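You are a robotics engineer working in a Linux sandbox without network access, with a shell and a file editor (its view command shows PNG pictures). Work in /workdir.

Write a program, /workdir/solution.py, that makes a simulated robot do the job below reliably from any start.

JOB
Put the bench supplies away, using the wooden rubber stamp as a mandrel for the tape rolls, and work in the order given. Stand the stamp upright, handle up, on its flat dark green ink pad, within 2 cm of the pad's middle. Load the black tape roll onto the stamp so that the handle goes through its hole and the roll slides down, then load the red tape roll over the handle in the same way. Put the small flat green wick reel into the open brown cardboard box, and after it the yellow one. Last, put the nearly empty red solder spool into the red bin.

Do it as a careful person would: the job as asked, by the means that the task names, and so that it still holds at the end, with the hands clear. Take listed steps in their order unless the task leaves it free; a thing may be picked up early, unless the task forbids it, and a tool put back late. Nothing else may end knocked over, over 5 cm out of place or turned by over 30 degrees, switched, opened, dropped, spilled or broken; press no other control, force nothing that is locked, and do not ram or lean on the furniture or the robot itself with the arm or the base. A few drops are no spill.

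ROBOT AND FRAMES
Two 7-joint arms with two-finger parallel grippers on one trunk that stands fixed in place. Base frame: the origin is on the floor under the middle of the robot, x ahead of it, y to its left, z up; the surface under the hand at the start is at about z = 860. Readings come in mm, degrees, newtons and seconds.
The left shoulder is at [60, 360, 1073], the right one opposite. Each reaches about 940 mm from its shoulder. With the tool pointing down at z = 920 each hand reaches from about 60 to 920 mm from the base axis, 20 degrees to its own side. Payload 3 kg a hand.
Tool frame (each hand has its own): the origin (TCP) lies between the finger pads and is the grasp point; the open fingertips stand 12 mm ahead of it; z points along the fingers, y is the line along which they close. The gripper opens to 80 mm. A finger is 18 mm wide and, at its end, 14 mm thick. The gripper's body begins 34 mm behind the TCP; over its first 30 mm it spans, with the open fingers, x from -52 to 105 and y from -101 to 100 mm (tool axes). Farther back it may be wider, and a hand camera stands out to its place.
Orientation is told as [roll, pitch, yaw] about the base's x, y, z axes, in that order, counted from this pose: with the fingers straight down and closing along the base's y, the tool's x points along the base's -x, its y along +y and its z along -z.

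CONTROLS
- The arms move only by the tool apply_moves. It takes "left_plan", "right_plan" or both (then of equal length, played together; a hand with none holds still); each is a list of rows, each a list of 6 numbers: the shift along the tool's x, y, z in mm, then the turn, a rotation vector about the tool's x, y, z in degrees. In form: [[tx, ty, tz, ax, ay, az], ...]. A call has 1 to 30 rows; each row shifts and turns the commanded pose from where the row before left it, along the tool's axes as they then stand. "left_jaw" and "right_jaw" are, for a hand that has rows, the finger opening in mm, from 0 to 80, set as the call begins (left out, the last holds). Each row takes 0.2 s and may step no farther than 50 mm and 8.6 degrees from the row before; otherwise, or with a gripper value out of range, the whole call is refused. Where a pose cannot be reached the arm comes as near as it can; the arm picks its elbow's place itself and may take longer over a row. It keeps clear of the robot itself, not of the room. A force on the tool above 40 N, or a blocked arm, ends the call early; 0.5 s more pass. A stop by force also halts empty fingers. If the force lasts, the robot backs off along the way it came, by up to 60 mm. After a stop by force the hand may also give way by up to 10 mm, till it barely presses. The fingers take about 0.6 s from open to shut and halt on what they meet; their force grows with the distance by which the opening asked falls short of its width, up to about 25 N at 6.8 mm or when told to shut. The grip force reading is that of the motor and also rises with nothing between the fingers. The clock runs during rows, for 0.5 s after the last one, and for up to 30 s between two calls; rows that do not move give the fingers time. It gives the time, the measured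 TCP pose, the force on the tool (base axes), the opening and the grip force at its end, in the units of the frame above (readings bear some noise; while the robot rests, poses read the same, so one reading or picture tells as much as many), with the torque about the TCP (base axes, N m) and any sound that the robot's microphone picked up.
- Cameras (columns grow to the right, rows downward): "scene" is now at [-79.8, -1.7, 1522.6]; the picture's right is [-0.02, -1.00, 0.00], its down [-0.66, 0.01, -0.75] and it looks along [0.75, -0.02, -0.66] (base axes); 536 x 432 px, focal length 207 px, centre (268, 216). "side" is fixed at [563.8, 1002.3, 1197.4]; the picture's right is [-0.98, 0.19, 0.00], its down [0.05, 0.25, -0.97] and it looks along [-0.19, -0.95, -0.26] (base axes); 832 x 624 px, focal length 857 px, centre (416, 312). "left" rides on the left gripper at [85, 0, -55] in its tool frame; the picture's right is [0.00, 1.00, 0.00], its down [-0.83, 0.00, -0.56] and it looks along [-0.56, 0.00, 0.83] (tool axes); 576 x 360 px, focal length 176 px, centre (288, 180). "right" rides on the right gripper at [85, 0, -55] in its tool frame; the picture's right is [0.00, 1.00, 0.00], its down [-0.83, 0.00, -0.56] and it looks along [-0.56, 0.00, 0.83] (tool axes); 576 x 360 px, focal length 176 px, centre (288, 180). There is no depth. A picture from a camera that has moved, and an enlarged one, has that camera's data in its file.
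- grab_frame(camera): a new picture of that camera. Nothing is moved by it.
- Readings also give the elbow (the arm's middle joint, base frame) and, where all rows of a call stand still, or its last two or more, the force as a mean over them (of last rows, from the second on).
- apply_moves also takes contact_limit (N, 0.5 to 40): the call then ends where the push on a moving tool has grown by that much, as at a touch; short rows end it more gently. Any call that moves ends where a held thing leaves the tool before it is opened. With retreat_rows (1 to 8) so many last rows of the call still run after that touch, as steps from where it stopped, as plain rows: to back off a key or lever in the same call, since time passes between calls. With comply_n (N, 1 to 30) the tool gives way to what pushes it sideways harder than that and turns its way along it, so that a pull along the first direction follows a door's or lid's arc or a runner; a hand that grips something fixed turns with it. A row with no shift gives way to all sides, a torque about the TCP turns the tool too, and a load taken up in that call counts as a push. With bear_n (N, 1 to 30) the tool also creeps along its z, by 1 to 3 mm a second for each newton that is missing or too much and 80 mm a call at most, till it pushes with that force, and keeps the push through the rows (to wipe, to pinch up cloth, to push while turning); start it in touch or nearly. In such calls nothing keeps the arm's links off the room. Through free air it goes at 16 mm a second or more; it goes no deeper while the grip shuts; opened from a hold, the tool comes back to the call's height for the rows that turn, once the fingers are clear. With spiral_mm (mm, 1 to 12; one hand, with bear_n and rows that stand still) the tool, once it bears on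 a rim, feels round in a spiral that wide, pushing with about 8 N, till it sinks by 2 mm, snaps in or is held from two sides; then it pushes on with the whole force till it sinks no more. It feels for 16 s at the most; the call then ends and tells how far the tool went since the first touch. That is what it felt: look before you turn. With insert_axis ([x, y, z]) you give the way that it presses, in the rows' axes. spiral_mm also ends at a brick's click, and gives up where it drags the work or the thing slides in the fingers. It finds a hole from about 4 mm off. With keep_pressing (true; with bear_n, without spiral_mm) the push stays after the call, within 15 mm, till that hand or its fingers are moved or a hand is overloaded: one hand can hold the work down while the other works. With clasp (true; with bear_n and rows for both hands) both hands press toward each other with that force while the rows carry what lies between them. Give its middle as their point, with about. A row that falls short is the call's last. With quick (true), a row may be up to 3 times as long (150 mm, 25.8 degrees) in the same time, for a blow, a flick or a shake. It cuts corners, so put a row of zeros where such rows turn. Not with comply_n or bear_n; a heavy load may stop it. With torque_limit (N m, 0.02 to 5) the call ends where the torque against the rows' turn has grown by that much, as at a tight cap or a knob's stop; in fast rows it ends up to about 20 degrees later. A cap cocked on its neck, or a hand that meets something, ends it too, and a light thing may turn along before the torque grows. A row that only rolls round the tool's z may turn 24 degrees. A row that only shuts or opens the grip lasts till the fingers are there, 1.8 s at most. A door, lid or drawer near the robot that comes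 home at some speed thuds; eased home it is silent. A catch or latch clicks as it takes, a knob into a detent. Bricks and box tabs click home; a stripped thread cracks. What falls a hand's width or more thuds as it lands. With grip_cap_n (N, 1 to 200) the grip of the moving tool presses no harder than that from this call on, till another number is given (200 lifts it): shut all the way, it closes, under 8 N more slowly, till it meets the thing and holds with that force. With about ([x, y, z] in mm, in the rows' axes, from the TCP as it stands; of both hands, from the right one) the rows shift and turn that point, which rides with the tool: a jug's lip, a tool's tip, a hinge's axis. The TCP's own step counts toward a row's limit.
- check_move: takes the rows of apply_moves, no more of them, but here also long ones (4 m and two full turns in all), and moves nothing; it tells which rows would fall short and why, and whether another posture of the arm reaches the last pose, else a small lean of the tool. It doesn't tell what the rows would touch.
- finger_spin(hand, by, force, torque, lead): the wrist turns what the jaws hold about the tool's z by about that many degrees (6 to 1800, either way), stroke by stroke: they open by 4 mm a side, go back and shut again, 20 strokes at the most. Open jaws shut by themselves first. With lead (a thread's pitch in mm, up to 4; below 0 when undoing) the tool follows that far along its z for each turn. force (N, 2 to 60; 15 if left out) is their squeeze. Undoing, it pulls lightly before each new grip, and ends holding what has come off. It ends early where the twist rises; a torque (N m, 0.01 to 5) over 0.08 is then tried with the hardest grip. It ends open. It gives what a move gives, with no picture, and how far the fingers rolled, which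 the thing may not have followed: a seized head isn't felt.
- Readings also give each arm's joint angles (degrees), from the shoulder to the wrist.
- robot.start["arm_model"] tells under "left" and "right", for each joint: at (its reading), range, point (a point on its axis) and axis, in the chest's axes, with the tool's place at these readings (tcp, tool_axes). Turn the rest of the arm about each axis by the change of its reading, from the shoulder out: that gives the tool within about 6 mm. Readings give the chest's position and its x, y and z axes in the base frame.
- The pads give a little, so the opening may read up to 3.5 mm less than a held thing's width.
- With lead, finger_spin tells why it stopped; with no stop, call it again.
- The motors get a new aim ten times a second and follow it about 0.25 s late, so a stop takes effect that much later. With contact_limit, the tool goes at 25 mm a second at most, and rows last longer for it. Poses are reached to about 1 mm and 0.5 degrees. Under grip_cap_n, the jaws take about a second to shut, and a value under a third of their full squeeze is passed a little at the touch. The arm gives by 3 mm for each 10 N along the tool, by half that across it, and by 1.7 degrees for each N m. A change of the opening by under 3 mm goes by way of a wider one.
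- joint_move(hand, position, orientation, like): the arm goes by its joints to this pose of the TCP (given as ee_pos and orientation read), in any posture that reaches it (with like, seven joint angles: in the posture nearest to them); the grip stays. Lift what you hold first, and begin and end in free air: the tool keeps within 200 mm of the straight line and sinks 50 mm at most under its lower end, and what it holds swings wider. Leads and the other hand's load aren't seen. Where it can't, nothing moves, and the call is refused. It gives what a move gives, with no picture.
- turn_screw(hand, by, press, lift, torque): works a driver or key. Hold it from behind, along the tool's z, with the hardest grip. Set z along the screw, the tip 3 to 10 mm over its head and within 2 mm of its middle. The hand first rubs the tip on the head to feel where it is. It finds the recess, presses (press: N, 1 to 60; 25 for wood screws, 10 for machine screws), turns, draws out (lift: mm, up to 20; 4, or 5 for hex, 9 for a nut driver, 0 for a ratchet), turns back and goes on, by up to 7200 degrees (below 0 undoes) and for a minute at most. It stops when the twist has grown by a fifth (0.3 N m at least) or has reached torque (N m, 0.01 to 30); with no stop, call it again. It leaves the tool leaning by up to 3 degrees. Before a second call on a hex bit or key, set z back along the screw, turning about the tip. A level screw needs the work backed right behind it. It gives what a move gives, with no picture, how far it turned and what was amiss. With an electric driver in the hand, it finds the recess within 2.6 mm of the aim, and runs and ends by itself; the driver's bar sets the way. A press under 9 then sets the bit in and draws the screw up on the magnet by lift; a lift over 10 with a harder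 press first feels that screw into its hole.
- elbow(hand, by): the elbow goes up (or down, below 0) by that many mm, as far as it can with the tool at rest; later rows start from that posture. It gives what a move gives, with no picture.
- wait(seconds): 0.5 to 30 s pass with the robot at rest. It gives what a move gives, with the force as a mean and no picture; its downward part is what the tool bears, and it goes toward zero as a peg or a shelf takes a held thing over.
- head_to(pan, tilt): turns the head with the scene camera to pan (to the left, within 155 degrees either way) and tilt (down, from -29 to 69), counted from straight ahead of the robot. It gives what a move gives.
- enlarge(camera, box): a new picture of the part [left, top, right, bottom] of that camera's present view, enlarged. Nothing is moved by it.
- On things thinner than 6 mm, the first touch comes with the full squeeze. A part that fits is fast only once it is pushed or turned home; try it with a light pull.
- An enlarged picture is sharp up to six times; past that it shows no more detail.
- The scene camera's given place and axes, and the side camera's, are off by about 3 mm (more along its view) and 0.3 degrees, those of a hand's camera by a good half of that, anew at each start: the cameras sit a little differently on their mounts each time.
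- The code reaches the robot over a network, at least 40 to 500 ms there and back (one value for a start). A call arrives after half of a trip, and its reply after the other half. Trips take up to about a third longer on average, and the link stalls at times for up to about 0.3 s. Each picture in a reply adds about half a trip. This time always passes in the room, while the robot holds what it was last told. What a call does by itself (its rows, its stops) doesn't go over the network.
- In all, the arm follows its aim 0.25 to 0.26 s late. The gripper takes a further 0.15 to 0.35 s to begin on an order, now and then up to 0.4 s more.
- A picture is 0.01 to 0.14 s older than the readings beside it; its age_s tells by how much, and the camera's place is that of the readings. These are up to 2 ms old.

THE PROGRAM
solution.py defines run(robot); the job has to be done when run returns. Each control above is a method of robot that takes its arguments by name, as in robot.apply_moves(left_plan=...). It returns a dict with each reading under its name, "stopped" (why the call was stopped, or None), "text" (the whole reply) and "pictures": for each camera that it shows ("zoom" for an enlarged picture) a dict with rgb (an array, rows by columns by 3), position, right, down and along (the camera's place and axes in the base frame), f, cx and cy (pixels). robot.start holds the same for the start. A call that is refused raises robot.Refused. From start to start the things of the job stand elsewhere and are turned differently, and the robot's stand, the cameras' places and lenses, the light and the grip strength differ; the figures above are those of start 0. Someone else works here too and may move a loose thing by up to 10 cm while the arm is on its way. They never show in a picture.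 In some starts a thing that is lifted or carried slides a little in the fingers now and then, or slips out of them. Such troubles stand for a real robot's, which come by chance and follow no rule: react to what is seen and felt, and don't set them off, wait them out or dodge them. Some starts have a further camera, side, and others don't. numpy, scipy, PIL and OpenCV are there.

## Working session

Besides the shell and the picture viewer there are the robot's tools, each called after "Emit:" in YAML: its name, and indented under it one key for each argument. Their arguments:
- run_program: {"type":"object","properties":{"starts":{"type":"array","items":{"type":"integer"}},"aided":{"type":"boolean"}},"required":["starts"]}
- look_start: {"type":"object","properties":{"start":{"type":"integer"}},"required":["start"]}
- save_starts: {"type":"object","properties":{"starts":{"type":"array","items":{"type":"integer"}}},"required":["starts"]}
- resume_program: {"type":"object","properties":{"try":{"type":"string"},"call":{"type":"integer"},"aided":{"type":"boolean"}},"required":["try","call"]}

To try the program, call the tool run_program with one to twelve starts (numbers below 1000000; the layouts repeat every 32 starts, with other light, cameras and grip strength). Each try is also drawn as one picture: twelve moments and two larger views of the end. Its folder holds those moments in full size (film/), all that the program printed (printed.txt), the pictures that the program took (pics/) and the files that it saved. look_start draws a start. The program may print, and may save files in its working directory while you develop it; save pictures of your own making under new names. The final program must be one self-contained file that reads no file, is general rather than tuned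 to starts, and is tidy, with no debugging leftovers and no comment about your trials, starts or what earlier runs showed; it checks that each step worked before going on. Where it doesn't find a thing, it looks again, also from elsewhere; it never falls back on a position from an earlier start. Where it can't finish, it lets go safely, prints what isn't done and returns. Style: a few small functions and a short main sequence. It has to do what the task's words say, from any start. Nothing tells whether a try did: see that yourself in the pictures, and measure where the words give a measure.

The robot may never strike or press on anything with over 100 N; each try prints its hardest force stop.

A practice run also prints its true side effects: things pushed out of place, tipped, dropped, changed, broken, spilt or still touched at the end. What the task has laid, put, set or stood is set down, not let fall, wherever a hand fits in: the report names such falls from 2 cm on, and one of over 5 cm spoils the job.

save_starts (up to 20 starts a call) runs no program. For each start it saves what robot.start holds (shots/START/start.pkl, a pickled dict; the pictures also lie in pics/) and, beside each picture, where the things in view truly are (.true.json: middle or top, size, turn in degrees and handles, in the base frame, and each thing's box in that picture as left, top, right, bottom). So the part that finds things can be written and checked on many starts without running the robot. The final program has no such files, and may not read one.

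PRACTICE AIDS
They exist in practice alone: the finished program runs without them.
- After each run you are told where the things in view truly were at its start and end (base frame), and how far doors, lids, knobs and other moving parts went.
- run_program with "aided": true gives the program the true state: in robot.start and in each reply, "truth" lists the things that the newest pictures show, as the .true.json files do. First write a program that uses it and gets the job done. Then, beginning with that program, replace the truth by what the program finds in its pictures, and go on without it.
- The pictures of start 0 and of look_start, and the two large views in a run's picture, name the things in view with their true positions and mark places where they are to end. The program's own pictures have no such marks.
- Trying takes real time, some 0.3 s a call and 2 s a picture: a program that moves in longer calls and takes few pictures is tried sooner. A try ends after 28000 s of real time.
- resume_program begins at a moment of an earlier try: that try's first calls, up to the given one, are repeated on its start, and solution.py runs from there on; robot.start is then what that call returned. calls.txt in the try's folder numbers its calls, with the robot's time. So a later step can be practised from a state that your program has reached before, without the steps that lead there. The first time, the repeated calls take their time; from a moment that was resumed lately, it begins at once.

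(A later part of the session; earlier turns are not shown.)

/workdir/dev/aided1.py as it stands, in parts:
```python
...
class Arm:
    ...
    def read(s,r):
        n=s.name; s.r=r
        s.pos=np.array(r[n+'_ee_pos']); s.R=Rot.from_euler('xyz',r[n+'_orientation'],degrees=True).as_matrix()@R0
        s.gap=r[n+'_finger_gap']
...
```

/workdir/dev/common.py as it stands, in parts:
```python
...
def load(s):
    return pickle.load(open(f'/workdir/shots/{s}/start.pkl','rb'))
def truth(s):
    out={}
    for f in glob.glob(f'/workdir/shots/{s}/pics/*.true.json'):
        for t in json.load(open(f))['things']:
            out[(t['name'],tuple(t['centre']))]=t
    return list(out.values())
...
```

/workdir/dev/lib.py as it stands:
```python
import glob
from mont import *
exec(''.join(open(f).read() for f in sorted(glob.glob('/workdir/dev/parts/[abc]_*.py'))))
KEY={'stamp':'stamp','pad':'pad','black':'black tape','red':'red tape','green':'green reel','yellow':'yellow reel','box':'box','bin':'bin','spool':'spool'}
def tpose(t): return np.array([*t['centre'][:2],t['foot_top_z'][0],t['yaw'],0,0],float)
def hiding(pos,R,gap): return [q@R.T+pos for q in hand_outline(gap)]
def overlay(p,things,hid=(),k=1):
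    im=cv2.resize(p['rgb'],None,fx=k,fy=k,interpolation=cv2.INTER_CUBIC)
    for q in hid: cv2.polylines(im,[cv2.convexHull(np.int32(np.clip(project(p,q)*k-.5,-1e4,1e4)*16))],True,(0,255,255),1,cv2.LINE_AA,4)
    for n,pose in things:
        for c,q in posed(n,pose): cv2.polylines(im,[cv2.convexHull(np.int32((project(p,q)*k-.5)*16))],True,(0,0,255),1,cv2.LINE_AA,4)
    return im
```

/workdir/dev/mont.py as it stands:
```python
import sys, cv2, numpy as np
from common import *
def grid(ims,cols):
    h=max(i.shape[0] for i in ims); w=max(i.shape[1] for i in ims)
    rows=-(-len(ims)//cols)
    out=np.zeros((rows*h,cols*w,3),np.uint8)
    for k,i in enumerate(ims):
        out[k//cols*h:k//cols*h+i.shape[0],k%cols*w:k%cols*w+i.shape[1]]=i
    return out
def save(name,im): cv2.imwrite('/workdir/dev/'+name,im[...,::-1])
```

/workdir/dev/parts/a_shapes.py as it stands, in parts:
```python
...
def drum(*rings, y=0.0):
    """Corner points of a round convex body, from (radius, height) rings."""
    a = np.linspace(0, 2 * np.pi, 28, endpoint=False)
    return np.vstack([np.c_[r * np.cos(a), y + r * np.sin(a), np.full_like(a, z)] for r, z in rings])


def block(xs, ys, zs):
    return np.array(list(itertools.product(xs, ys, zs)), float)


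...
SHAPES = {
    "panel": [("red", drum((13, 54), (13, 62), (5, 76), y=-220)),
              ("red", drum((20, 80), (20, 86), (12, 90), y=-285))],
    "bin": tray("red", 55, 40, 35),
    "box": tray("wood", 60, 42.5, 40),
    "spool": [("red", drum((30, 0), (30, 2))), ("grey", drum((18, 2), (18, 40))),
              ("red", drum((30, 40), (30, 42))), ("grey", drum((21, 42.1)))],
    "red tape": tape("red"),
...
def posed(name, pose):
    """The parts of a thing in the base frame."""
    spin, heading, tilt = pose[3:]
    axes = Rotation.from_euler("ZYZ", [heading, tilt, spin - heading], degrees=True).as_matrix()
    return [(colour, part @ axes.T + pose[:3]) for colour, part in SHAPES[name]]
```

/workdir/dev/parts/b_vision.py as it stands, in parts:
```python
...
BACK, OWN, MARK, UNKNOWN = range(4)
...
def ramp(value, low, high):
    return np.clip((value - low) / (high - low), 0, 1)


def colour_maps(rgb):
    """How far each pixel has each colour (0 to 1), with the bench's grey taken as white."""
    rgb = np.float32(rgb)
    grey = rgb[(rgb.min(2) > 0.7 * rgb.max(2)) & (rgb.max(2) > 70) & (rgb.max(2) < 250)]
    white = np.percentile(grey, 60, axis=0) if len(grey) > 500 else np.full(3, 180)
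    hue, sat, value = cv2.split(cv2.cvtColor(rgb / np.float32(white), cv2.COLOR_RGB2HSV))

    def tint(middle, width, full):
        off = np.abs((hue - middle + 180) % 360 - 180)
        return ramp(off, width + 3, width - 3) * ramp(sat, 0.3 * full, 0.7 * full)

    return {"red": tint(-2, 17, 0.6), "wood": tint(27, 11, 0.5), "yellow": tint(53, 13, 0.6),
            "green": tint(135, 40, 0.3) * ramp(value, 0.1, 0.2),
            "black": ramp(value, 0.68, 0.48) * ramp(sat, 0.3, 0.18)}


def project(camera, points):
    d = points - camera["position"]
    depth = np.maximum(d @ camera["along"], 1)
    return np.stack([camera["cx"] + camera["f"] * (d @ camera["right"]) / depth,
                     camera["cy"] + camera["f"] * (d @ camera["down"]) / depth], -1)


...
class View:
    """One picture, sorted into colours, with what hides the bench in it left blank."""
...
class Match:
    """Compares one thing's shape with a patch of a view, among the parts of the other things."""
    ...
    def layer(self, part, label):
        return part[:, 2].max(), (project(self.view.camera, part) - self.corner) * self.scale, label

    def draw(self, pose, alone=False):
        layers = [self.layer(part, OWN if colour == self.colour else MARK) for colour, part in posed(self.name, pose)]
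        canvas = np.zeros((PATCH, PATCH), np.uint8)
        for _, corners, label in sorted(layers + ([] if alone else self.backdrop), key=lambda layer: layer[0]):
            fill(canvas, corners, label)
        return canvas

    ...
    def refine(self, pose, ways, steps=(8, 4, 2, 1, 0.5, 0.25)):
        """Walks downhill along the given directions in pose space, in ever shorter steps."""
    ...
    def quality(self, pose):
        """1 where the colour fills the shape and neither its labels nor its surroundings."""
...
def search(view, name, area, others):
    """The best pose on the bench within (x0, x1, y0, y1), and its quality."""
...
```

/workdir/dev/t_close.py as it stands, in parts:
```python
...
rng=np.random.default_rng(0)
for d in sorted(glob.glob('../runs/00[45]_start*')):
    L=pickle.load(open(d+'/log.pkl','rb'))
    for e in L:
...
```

View /workdir/dev/m1.png

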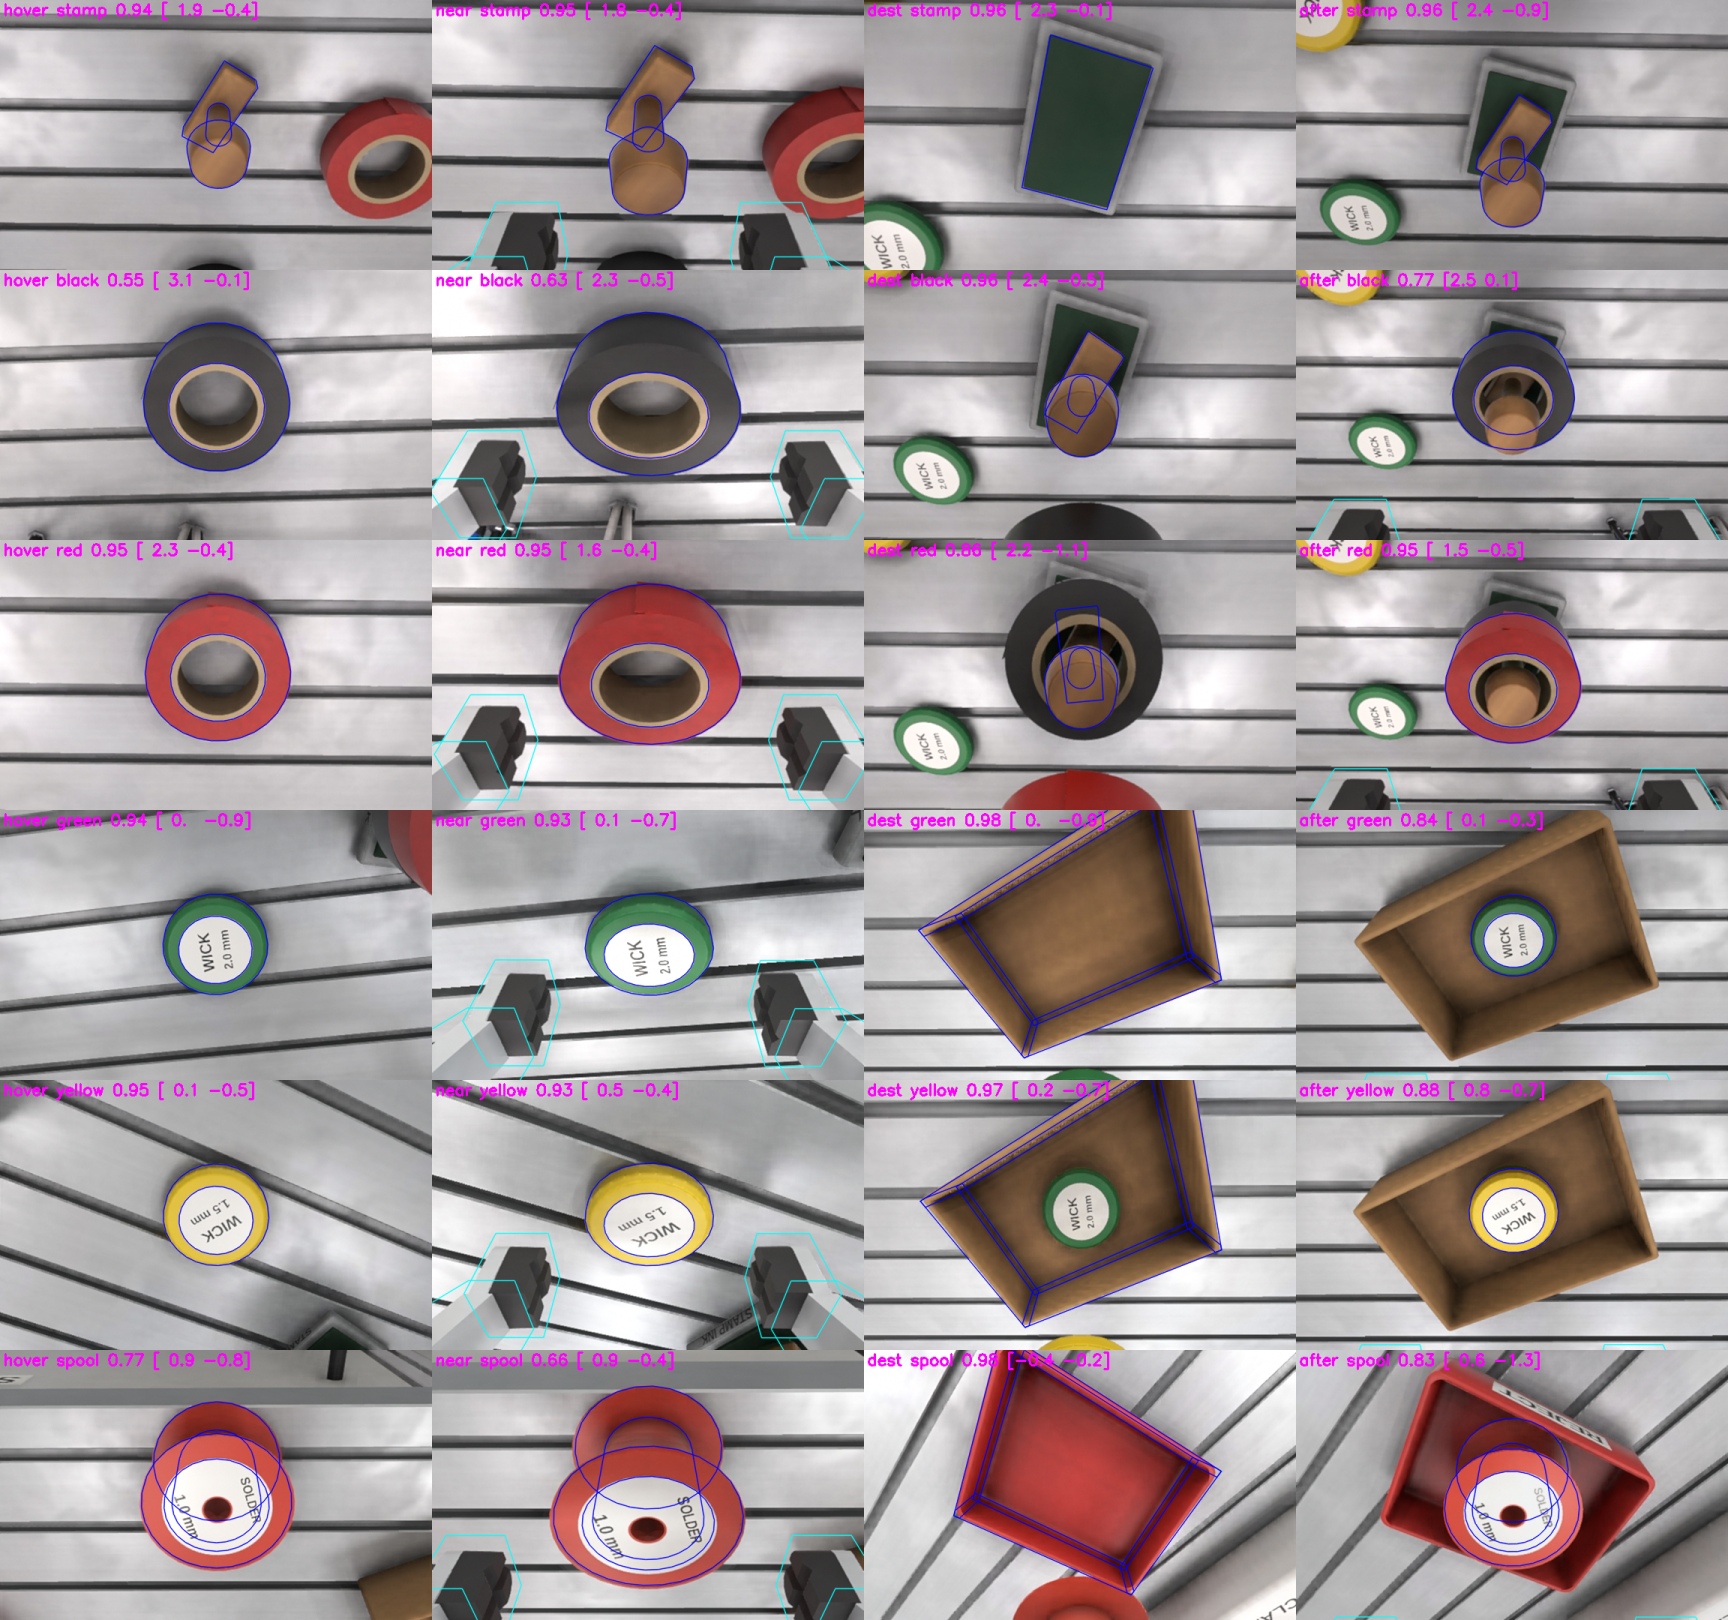

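```bash
cd /workdir/dev; python - <<'E'
import re
a=open('parts/a_shapes.py').read()
a=a.replace('''("grey", drum((18, 2), (18, 40))),
              ("red", drum((30, 40), (30, 42))), ("grey", drum((21, 42.1)))],''','''("shiny", drum((18, 2), (18, 40))),
              ("red", drum((30, 40), (30, 42))), ("grey", drum((22, 42.1))), ("red", drum((6, 42.2)))],''')
open('parts/a_shapes.py','w').write(a)
b=open('parts/b_vision.py').read()
b=b.replace('''        layers = [self.layer(part, OWN if colour == self.colour else MARK) for colour, part in posed(self.name, pose)]
''','''        labels = {self.colour: OWN, "shiny": UNKNOWN}
        layers = [self.layer(part, labels.get(colour, MARK)) for colour, part in posed(self.name, pose)]
''').replace("ramp(value, 0.68, 0.48) * ramp(sat, 0.3, 0.18)","ramp(value, 0.6, 0.45) * ramp(sat, 0.2, 0.1)")
open('parts/b_vision.py','w').write(b)
E
cat > t_glob.py <<'E'
from lib import *
import time
np.set_printoptions(linewidth=200,suppress=True)
FULL={'bin':'reject bin','box':'shipping box','spool':'nearly empty solder spool','red tape':'insulating tape','black tape':'insulating tape','pad':'ink pad','green reel':'desoldering wick reel','yellow reel':'desoldering wick reel','stamp':'rubber stamp'}
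good={};bad={}
for s in range(22):
    st=load(s); T=truth(s); B=Bof(s); t0=time.time()
    views=[]
    for h in('left','right'):
        R=Rotation.from_euler('xyz',st[h+'_orientation'],degrees=True).as_matrix()@DOWN
        views.append(View(st['pictures'][h],hiding(np.array(st[h+'_ee_pos']),R,80)))
    W={}; line=''
    for n in SHAPES:
        area=(600,950,-550,-150) if n=='panel' else (B[0]-345,B[0]-60,B[1]-340,B[1]+930)
        others=[q for m in W for q in posed(m,W[m])]
        r=[search(v,n,area,others) for v in views]
        C=[B[:2]] if n=='panel' else [t['centre'][:2] for t in T if t['name']==FULL[n]]
        for pose,q in r:
            if pose is not None:
                err=min(np.hypot(*(pose[:2]-c)) for c in C)
                (good if err<12 else bad).setdefault(n,[]).append((round(q,2),round(float(err),1),s))
        pose,q=max(r,key=lambda a:a[1])
        if pose is None: line+=f' {n}:NONE'; continue
        err=min(np.hypot(*(pose[:2]-c)) for c in C)
        if q>.4: W[n]=pose
        line+=f' {n[:5]}:{q:.2f}/{err:.0f}'+('!!' if err>12 else '')
    print(s,line,round(time.time()-t0,1))
for n in SHAPES: print(n,'good',sorted(good[n])[:6],'\n    bad',sorted(bad.get(n,[]))[::-1][:5])
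E
python t_glob.py; python t_close.py 2 | grep "black\|spool"
```

```text
0  panel:0.78/10 bin:0.89/6 box:0.95/2 spool:0.80/5 red t:0.80/2 black:0.61/3 pad:0.84/3 green:0.72/3 yello:0.78/2 stamp:1.00/234!! 5.5
1  panel:0.77/4 bin:0.85/3 box:0.91/3 spool:0.81/2 red t:0.83/0 black:0.68/1 pad:0.85/1 green:0.78/1 yello:0.84/1 stamp:0.81/2 4.2
2  panel:0.79/7 bin:0.85/5 box:0.93/3 spool:0.92/3 red t:0.89/2 black:0.60/3 pad:0.75/1 green:0.66/2 yello:0.82/2 stamp:0.87/1 3.8
3  panel:0.73/7 bin:0.92/1 box:0.93/2 spool:0.73/1 red t:0.88/1 black:0.59/4 pad:0.86/1 green:0.79/1 yello:0.79/2 stamp:1.00/234!! 3.4
4  panel:0.76/17!! bin:0.92/8 box:0.93/2 spool:0.81/3 red t:0.86/2 black:0.74/2 pad:0.88/3 green:0.79/2 yello:0.76/2 stamp:0.88/2 2.4
5  panel:0.78/6 bin:0.85/2 box:0.93/1 spool:0.48/686!! red t:0.48/637!! black:0.66/1 pad:0.72/0 green:0.56/4 yello:0.72/5 stamp:1.00/452!! 4.2
6  panel:0.79/5 bin:0.94/2 box:0.93/4 spool:0.83/3 red t:0.86/5 black:0.55/2 pad:0.80/5 green:0.74/1 yello:0.83/4 stamp:0.79/4 5.3
7  panel:0.82/6 bin:0.93/2 box:0.94/1 spool:0.83/2 red t:0.84/3 black:0.71/4 pad:0.89/11 green:0.73/2 yello:0.85/1 stamp:0.85/2 3.1
8  panel:0.81/1 bin:0.94/0 box:0.94/1 spool:0.84/0 red t:0.81/4 black:0.84/1 pad:0.85/2 green:0.74/0 yello:0.81/0 stamp:0.81/5 3.1
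9  panel:0.80/6 bin:0.89/2 box:0.90/4 spool:0.82/1 red t:0.85/4 black:0.68/6 pad:0.93/1 green:0.88/3 yello:0.82/4 stamp:0.88/235!! 3.6
10  panel:0.85/5 bin:0.85/3 box:0.93/2 spool:0.77/4 red t:0.82/4 black:0.72/6 pad:0.84/4 green:0.73/3 yello:0.75/2 stamp:0.79/6 4.9
11  panel:0.83/2 bin:0.93/3 box:0.93/3 spool:0.79/1 red t:0.92/3 black:0.75/4 pad:0.91/3 green:0.78/2 yello:0.81/2 stamp:0.91/1 3.2
12  panel:0.79/7 bin:0.89/4 box:0.93/2 spool:0.81/3 red t:0.88/3 black:0.59/1 pad:0.78/2 green:0.81/2 yello:0.83/2 stamp:0.89/3 4.4
13  panel:0.77/1 bin:0.88/3 box:0.96/3 spool:0.82/3 red t:0.82/2 black:0.73/4 pad:0.78/2 green:0.82/2 yello:0.84/1 stamp:0.88/1 5.8
14  panel:0.79/4 bin:0.87/4 box:0.93/2 spool:0.90/1 red t:0.88/3 black:0.62/10 pad:0.90/0 green:0.85/1 yello:0.81/1 stamp:0.98/389!! 4.1
15  panel:0.77/7 bin:0.85/2 box:0.93/1 spool:0.74/9 red t:0.87/2 black:0.72/1 pad:0.81/3 green:0.79/3 yello:0.80/6 stamp:0.85/7 4.6
16  panel:0.81/5 bin:0.92/6 box:0.89/5 spool:0.80/4 red t:0.84/5 black:0.70/7 pad:0.83/1 green:0.81/5 yello:0.75/6 stamp:0.89/4 4.1
17  panel:0.79/2 bin:0.93/2 box:0.93/2 spool:0.80/2 red t:0.86/2 black:0.74/3 pad:0.80/2 green:0.68/3 yello:0.81/2 stamp:0.82/3 2.4
18  panel:0.84/1 bin:0.87/2 box:0.93/3 spool:0.77/5 red t:0.90/2 black:0.73/7 pad:0.81/2 green:0.70/4 yello:0.79/4 stamp:0.89/2 3.7
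19  panel:0.77/2 bin:0.92/0 box:0.93/3 spool:0.78/2 red t:0.85/1 black:0.85/1 pad:0.78/2 green:0.75/2 yello:0.80/1 stamp:0.77/1 5.6
20  panel:0.83/2 bin:0.91/4 box:0.94/4 spool:0.78/2 red t:0.86/2 black:0.49/1 pad:0.82/4 green:0.83/4 yello:0.83/1 stamp:0.91/3 4.9
21  panel:0.84/4 bin:0.94/1 box:0.89/1 spool:0.81/1 red t:0.87/1 black:0.49/3 pad:0.85/1 green:0.85/2 yello:0.87/1 stamp:0.87/2 2.0
panel good [(0.73, 6.9, 3), (0.77, 1.0, 13), (0.77, 2.3, 19), (0.77, 4.3, 1), (0.77, 7.0, 15), (0.78, 5.7, 5)] 
    bad [(0.76, 17.2, 4), (0.68, 13.5, 8), (0.29, 115.3, 10), (0.28, 110.6, 17), (0.2, 110.4, 4)]
bin good [(0.68, 1.4, 12), (0.82, 9.3, 18), (0.83, 5.8, 10), (0.85, 2.0, 5), (0.85, 2.5, 15), (0.85, 3.1, 10)] 
    bad [(0.36, 86.8, 11), (0.36, 82.5, 13), (0.33, 292.7, 16), (0.33, 186.0, 15), (0.32, 196.1, 1)]
box good [(0.82, 3.8, 16), (0.84, 0.0, 6), (0.84, 2.0, 12), (0.84, 5.1, 10), (0.84, 7.8, 15), (0.85, 2.1, 1)] 
    bad []
spool good [(0.68, 1.8, 15), (0.72, 2.5, 17), (0.73, 0.9, 3), (0.74, 5.0, 8), (0.74, 9.2, 15), (0.75, 3.0, 11)] 
    bad [(0.52, 577.2, 3), (0.48, 685.9, 5), (0.47, 542.1, 7), (0.45, 605.6, 21), (0.43, 783.6, 20)]
red tape good [(0.78, 3.9, 1), (0.79, 2.8, 0), (0.8, 1.8, 0), (0.8, 3.5, 13), (0.8, 3.8, 9), (0.81, 1.5, 6)] 
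    bad [(0.48, 637.3, 5)]
black tape good [(0.46, 2.0, 17), (0.46, 3.2, 7), (0.47, 4.6, 8), (0.48, 2.2, 2), (0.49, 0.9, 20), (0.49, 2.7, 21)] 
    bad [(0.2, 855.7, 21), (0.16, 648.8, 6), (0.15, 539.1, 0)]
pad good [(0.63, 2.1, 3), (0.67, 3.9, 17), (0.68, 3.6, 20), (0.69, 3.4, 1), (0.69, 5.9, 14), (0.71, 2.8, 0)] 
    bad [(0.35, 281.6, 16)]
green reel good [(0.37, 1.3, 3), (0.45, 2.7, 17), (0.5, 2.9, 20), (0.53, 0.5, 5), (0.53, 4.8, 14), (0.55, 3.4, 1)] 
    bad [(0.14, 35.7, 18)]
yellow reel good [(0.42, 0.6, 3), (0.62, 1.0, 5), (0.64, 2.9, 14), (0.65, 4.5, 8), (0.68, 0.8, 16), (0.68, 2.2, 17)] 
    bad [(0.19, 39.8, 19)]
stamp good [(0.65, 3.4, 1), (0.69, 1.6, 6), (0.71, 1.3, 19), (0.71, 1.8, 10), (0.73, 0.2, 7), (0.76, 2.2, 5)] 
    bad [(1.0, 452.0, 5), (1.0, 233.9, 3), (1.0, 233.6, 0), (0.98, 388.9, 14), (0.88, 234.8, 9)]
('after', 'black tape') 6 mean [0.6 0.4 0. ] sd [1. 1. 0.] max [2.5 2.1 0. ] q [0.79 0.8  0.82] t 0.03
('after', 'spool') 7 mean [0.1 0.  0. ] sd [1.1 1.5 0. ] max [2.3 2.4 0. ] q [0.17 0.73 0.95] t 0.04
('hover', 'black tape') 18 mean [0.9 0.3 0. ] sd [0.9 0.7 0. ] max [3.3 1.5 0. ] q [0.49 0.52 0.67] t 0.03
('hover', 'spool') 7 mean [0.2 0.1 0. ] sd [1.1 1.6 0. ] max [2.3 2.5 0. ] q [0.86 0.89 0.89] t 0.04
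('hoverfull', 'black tape') 18 mean [1.  0.1 0. ] sd [0.9 0.9 0. ] max [3.3 2.1 0. ] q [0.5  0.52 0.66] t 0.03
('hoverfull', 'spool') 7 mean [0.4 0.1 0. ] sd [1.  1.6 0. ] max [2.5 2.5 0. ] q [0.84 0.84 0.86] t 0.04
('near', 'black tape') 17 mean [1.  0.2 0. ] sd [0.7 0.7 0. ] max [2.3 1.6 0. ] q [0.56 0.57 0.62] t 0.03
('near', 'spool') 7 mean [0.4 0.2 0. ] sd [1.5 1.5 0. ] max [3.1 2.5 0. ] q [0.8  0.81 0.89] t 0.05
```

```bash
cd /workdir/dev; cat > t_free.py <<'E'
from lib import *
import time
res={}; ims=[]
np.set_printoptions(linewidth=200,suppress=True)
rng=np.random.default_rng(0)
for d in sorted(glob.glob('../runs/00[45]_start*')):
    L=pickle.load(open(d+'/log.pkl','rb')); out={'left':[],'right':[]}
    for e in L:
        k,*n=e['tag'].split()
        if k not in('hover','dest','inhand','lifted'): continue
        n=n[0]
        if k.startswith('dest'): n={'stamp':'pad','black':'stamp','red':'stamp','green':'box','yellow':'box','spool':'bin'}[n]
        W={KEY[a]:tpose(t) for a,t in e['world'].items()}; n=KEY[n]
        hid=hiding(e['pos'],e['R'],e['gap'])
        v=View(e['pic'],hid); others=[q for m in W if m!=n for q in posed(m,W[m])]
        pose=W[n]+[*rng.normal(0,2,3),rng.normal(0,5),0,0]
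        pose[4]=np.degrees(np.arctan2(e['R'][1,0],e['R'][0,0]))
        m=Match(v,n,pose,others,15)
        top=max(q[:,2].max() for _,q in SHAPES[n])
        ray=pose[:3]+[0,0,top*.7]-v.camera['position']; ray/=np.linalg.norm(ray)
        a=e['R'][:,1]; b=np.cross(ray,a)
        ways=[np.r_[w,0,0,0] for w in(a,b,2*ray)]+([np.array([0,0,0,2.,0,0])] if n in OBLONG else [])
        hand=k in('inhand','lifted')
        if hand: ways.append(np.r_[-e['R'][:,0]*np.radians(2)*top*.7,0,0,2])
        pose=m.refine(pose,ways,(4,2,1,.5,.25)); q=m.quality(pose)
        mid=lambda p:posed(n,p)[-1][1].mean(0)
        err=e['R'].T@(mid(pose)-mid(W[n]))
        out[e['hand']].append(f"   {e['tag']:14s} {err.round(1)} tilt {pose[5]:.1f} q {q:.2f}")
        res.setdefault((d[-1],e['hand']),[]).append((k,n,err,pose[5],q))
        if d[-1] in sys.argv[1] and hand:
            im=overlay(e['pic'],[(n,pose)],hid); cv2.putText(im,f"{e['tag']} {q:.2f} {err.round(1)} {pose[5]:.0f}",(4,20),0,.7,(255,0,255),2); ims.append(cv2.resize(im,(432,270),interpolation=cv2.INTER_AREA))
agg={}
for key,v in res.items():
    m=np.median([a[2] for a in v if a[0] in('hover','dest')],0); print(key,m.round(1))
    for k,n,err,t,q in v: agg.setdefault((k,n),[]).append([*(err-m),t,q])
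for k,v in sorted(agg.items()):
    v=np.array(v); print(k,len(v),'mean',v[:,:4].mean(0).round(1),'sd',v[:,:4].std(0).round(1),'max',np.abs(v[:,:4]).max(0).round(1),'q',np.sort(v[:,4])[[0,1,len(v)//2]].round(2))
save('m1.png',grid(ims[:24],4))
E
python t_free.py 25
```

```text
('0', 'left') [-1.3 -1.3  1. ]
('0', 'right') [-0.3  2.3  6.7]
('1', 'left') [ 0.8  0.3 -0.4]
('1', 'right') [-0.   2.5  3. ]
('2', 'left') [1.  0.6 0.6]
('2', 'right') [-2.4 -0.1  6.5]
('3', 'left') [-1.6 -0.5  3.3]
('3', 'right') [ 0.2 -0.5  1.4]
('4', 'right') [-0.1 -1.1  0.3]
('4', 'left') [-0.3  0.9  2.4]
('5', 'left') [ 2.2 -0.4  0.6]
('5', 'right') [ 0.  -0.6  1.4]
('6', 'right') [-2.3 -1.9  1.9]
('6', 'left') [-0.3  1.6  1.1]
('dest', 'bin') 7 mean [ 0.1 -0.1  0.5  0. ] sd [0.2 0.2 0.5 0. ] max [0.5 0.4 1.2 0. ] q [0.95 0.96 0.97]
('dest', 'box') 14 mean [ 0.1 -0.   0.3  0. ] sd [0.5 0.2 0.5 0. ] max [1.1 0.5 1.7 0. ] q [0.94 0.95 0.98]
('dest', 'pad') 7 mean [-0.5  0.1  3.2  0. ] sd [0.5 0.4 1.2 0. ] max [1.2 0.7 5.2 0. ] q [0.98 0.98 0.98]
('dest', 'stamp') 13 mean [-0.1  0.1 -0.8  0. ] sd [1.5 0.4 3.  0. ] max [3.2 0.6 7.2 0. ] q [0.85 0.89 0.94]
('hover', 'black tape') 18 mean [ 0.5  0.  -0.9  0. ] sd [0.6 0.2 0.9 0. ] max [1.9 0.6 2.4 0. ] q [0.5  0.52 0.67]
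('hover', 'green reel') 8 mean [-0.7  0.1  0.   0. ] sd [0.4 0.2 0.3 0. ] max [1.4 0.3 0.7 0. ] q [0.93 0.94 0.95]
('hover', 'red tape') 9 mean [-0.2  0.1  0.   0. ] sd [0.4 0.2 0.6 0. ] max [1.  0.3 1.2 0. ] q [0.95 0.95 0.96]
('hover', 'spool') 7 mean [ 1.8  0.  -4.8  0. ] sd [0.2 0.1 0.5 0. ] max [2.3 0.3 5.6 0. ] q [0.91 0.91 0.92]
('hover', 'stamp') 7 mean [-3.8  0.   5.2  0. ] sd [1.8 0.2 2.8 0. ] max [ 7.1  0.4 10.7  0. ] q [0.93 0.94 0.96]
('hover', 'yellow reel') 7 mean [-0.1  0.1 -1.   0. ] sd [0.2 0.1 0.4 0. ] max [0.6 0.4 1.5 0. ] q [0.94 0.95 0.95]
('inhand', 'black tape') 6 mean [ 0.   0.3 -0.9  0.3] sd [0.4 0.4 0.6 0.2] max [0.9 0.9 1.8 0.5] q [0.77 0.77 0.79]
('inhand', 'green reel') 7 mean [-1.2  0.3 -0.9 -0.5] sd [0.6 0.3 0.5 0.4] max [2.5 0.8 1.6 1. ] q [0.9  0.91 0.92]
('inhand', 'red tape') 7 mean [-0.2  0.  -0.6  0. ] sd [0.8 0.4 0.9 0. ] max [1.9 0.8 1.5 0. ] q [0.95 0.95 0.96]
('inhand', 'spool') 7 mean [ 1.4  0.3 -2.6  0. ] sd [0.6 0.4 0.3 0. ] max [2.6 0.8 2.9 0. ] q [0.83 0.89 0.91]
('inhand', 'stamp') 7 mean [-3.9  0.4 -0.   0.1] sd [2.2 0.6 1.3 2.8] max [8.7 1.5 2.2 6. ] q [0.9  0.91 0.98]
('inhand', 'yellow reel') 7 mean [-0.4 -0.  -1.7 -0.5] sd [0.7 0.2 0.7 0.4] max [1.7 0.4 2.5 1. ] q [0.93 0.94 0.95]
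('lifted', 'black tape') 8 mean [-0.2  0.3 -0.8  0.2] sd [0.6 0.4 0.9 0.2] max [1.3 0.7 1.8 0.5] q [0.7  0.77 0.82]
('lifted', 'green reel') 7 mean [-1.4 -0.1 -0.7 -0.1] sd [1.  0.3 0.5 0.2] max [3.3 0.7 1.3 0.5] q [0.89 0.9  0.91]
('lifted', 'red tape') 9 mean [-0.4  0.  -0.5  0. ] sd [0.6 0.3 0.7 0. ] max [1.6 0.5 1.7 0. ] q [0.96 0.96 0.97]
('lifted', 'spool') 7 mean [ 1.3  0.  -2.9  0. ] sd [0.5 0.2 0.4 0. ] max [2.  0.4 3.4 0. ] q [0.9  0.92 0.92]
('lifted', 'stamp') 7 mean [-1.1  0.5 -1.5  3.1] sd [1.8 1.  1.8 5.1] max [ 3.9  2.1  3.1 12. ] q [0.91 0.95 0.97]
('lifted', 'yellow reel') 7 mean [-0.8  0.  -0.9 -0.4] sd [0.9 0.3 0.4 0.4] max [2.  0.6 1.6 1. ] q [0.92 0.92 0.94]
```

View /workdir/dev/m1.png

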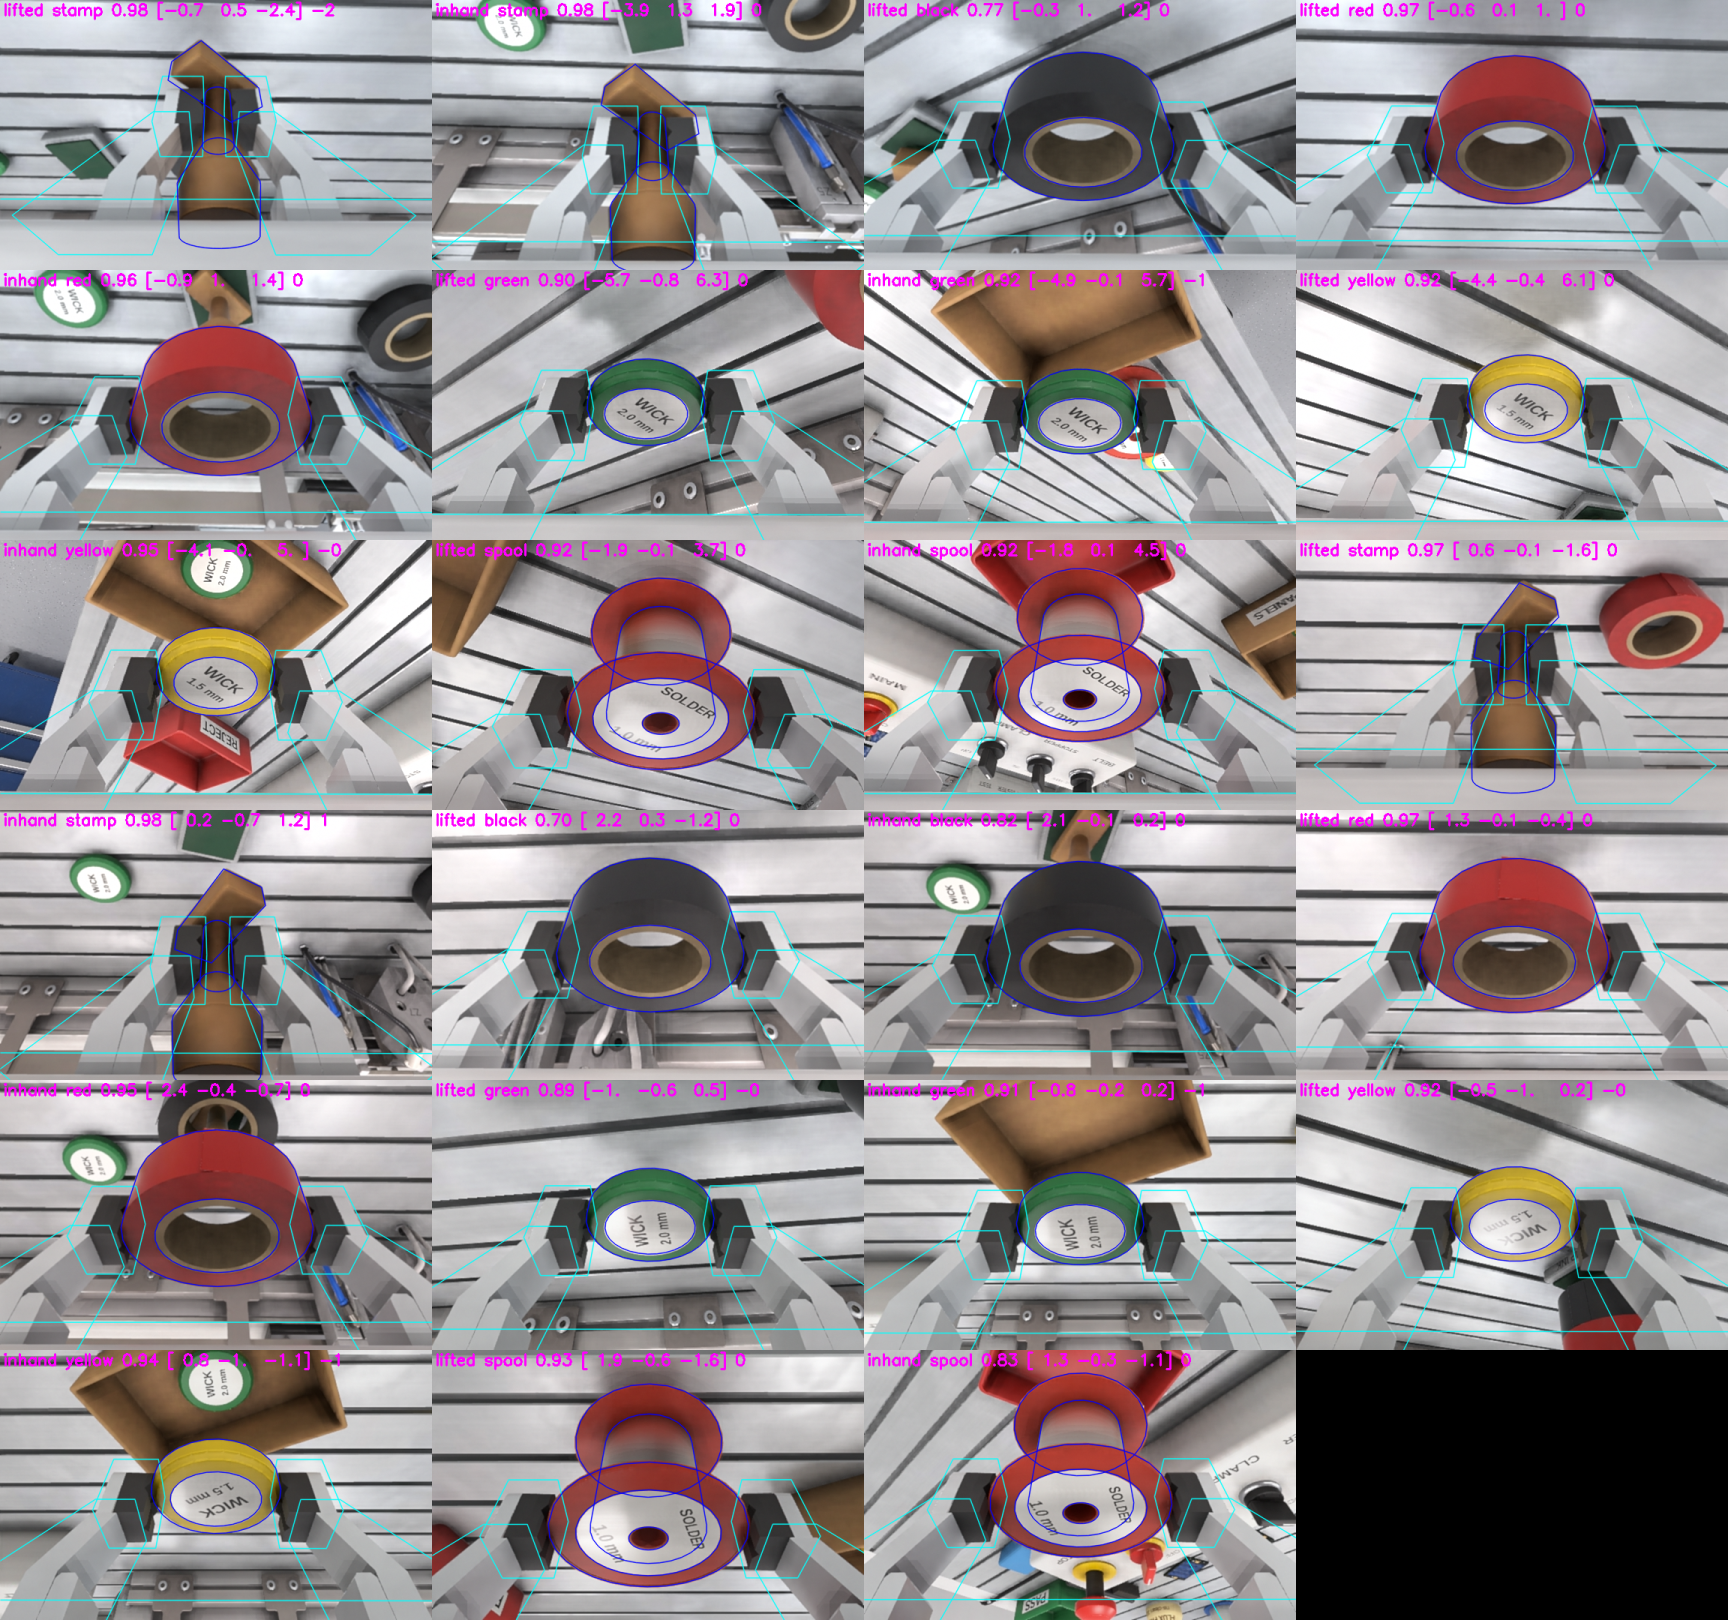

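```bash
cd /workdir/dev; cat > t_tune.py <<'E'
# mount errors from truth (fixed model), then pad geometry
from lib import *
from scipy.optimize import minimize
np.set_printoptions(linewidth=200,suppress=True)
E={}; data=[]
for d in sorted(glob.glob('../runs/00[45]_start*')):
    L=pickle.load(open(d+'/log.pkl','rb')); A={'left':[],'right':[]}
    for e in L:
        k,*n=e['tag'].split()
        if k not in('hover','near','dest','inhand','lifted','gripped'): continue
        n=n[0]
        if k.startswith('dest'): n={'stamp':'pad','black':'stamp','red':'stamp','green':'box','yellow':'box','spool':'bin'}[n]
        W={KEY[a]:tpose(t) for a,t in e['world'].items()}; n=KEY[n]
        if n not in('red tape','green reel','yellow reel','box','bin','black tape'): continue
        if k in('hover','near','dest','gripped'): W[n][2]=860
        v=View(e['pic'],hiding(e['pos'],e['R'],e['gap'])); others=[q for m in W if m!=n for q in posed(m,W[m])]
        pose,q=fit(v,n,W[n],others)
        top=max(q[:,2].max() for _,q in SHAPES[n])
        ray=pose[:3]+[0,0,top*.7]-v.camera['position']; ray/=np.linalg.norm(ray)
        a=e['R'][:,1]; b=np.cross(ray,a)
        m=Match(v,n,pose,others,15); pose=m.refine(pose,[np.r_[w,0,0,0] for w in(a,b,2*ray)],(2,1,.5,.25))
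        A[e['hand']].append(e['R'].T@(pose[:3]-W[n][:3]))
    for h in A: E[d,h]=np.median(A[h],0); print(d,h,E[d,h].round(1),np.std(A[h],0).round(1),len(A[h]))
pickle.dump(E,open('E.pkl','wb'))
ims=[]
for d,i in(('../runs/005_start5',0),('../runs/005_start2',0),('../runs/005_start3',0)):
    L=pickle.load(open(d+'/log.pkl','rb'))
    for e in L:
        if e['tag'] in('near red','near green'):
            p=dict(e['pic']); p['position']=p['position']-e['R']@E[d,e['hand']]; g=e['gap']/2
            hid=[block((-9,9),(s*g,s*(g+9)),(12,-5.5))@e['R'].T+e['pos'] for s in(1,-1)]
            im=overlay(p,[],hid,1.5); ims.append(im[200:])
save('m1.png',grid(ims[:8],2))
E
python t_tune.py
```

```text
../runs/004_start0 left [-1.1 -0.8  0.3] [0.9 0.3 0.6] 20
../runs/004_start0 right [-1.3  2.4  6. ] [0.5 0.2 0.7] 7
../runs/005_start1 left [ 0.8  0.2 -0.5] [0.8 0.5 0.7] 13
../runs/005_start1 right [-0.6  2.5  2.1] [0.5 0.3 0.9] 13
../runs/005_start2 left [0.6 0.4 0.7] [0.9 0.4 0.6] 25
../runs/005_start2 right [-3.8 -0.4  6. ] [1.  0.3 0.6] 13
../runs/005_start3 left [-1.4 -0.5  1.7] [0.5 0.3 0.4] 10
../runs/005_start3 right [-0.7 -0.3  0.6] [0.5 0.2 0.7] 13
../runs/005_start4 left [-0.1  1.3  1.6] [0.9 0.3 0.8] 14
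../runs/005_start4 right [-0.3 -1.  -0.4] [0.3 0.2 0.6] 13
../runs/005_start5 left [ 2.3 -0.2 -0.6] [0.6 0.3 0.6] 10
../runs/005_start5 right [-0.3 -0.7  0.6] [0.6 0.2 0.5] 13
../runs/005_start6 left [-0.2  1.4  0. ] [0.4 0.3 0.5] 14
../runs/005_start6 right [-2.4 -1.9  1.4] [0.6 0.2 1. ] 16
```

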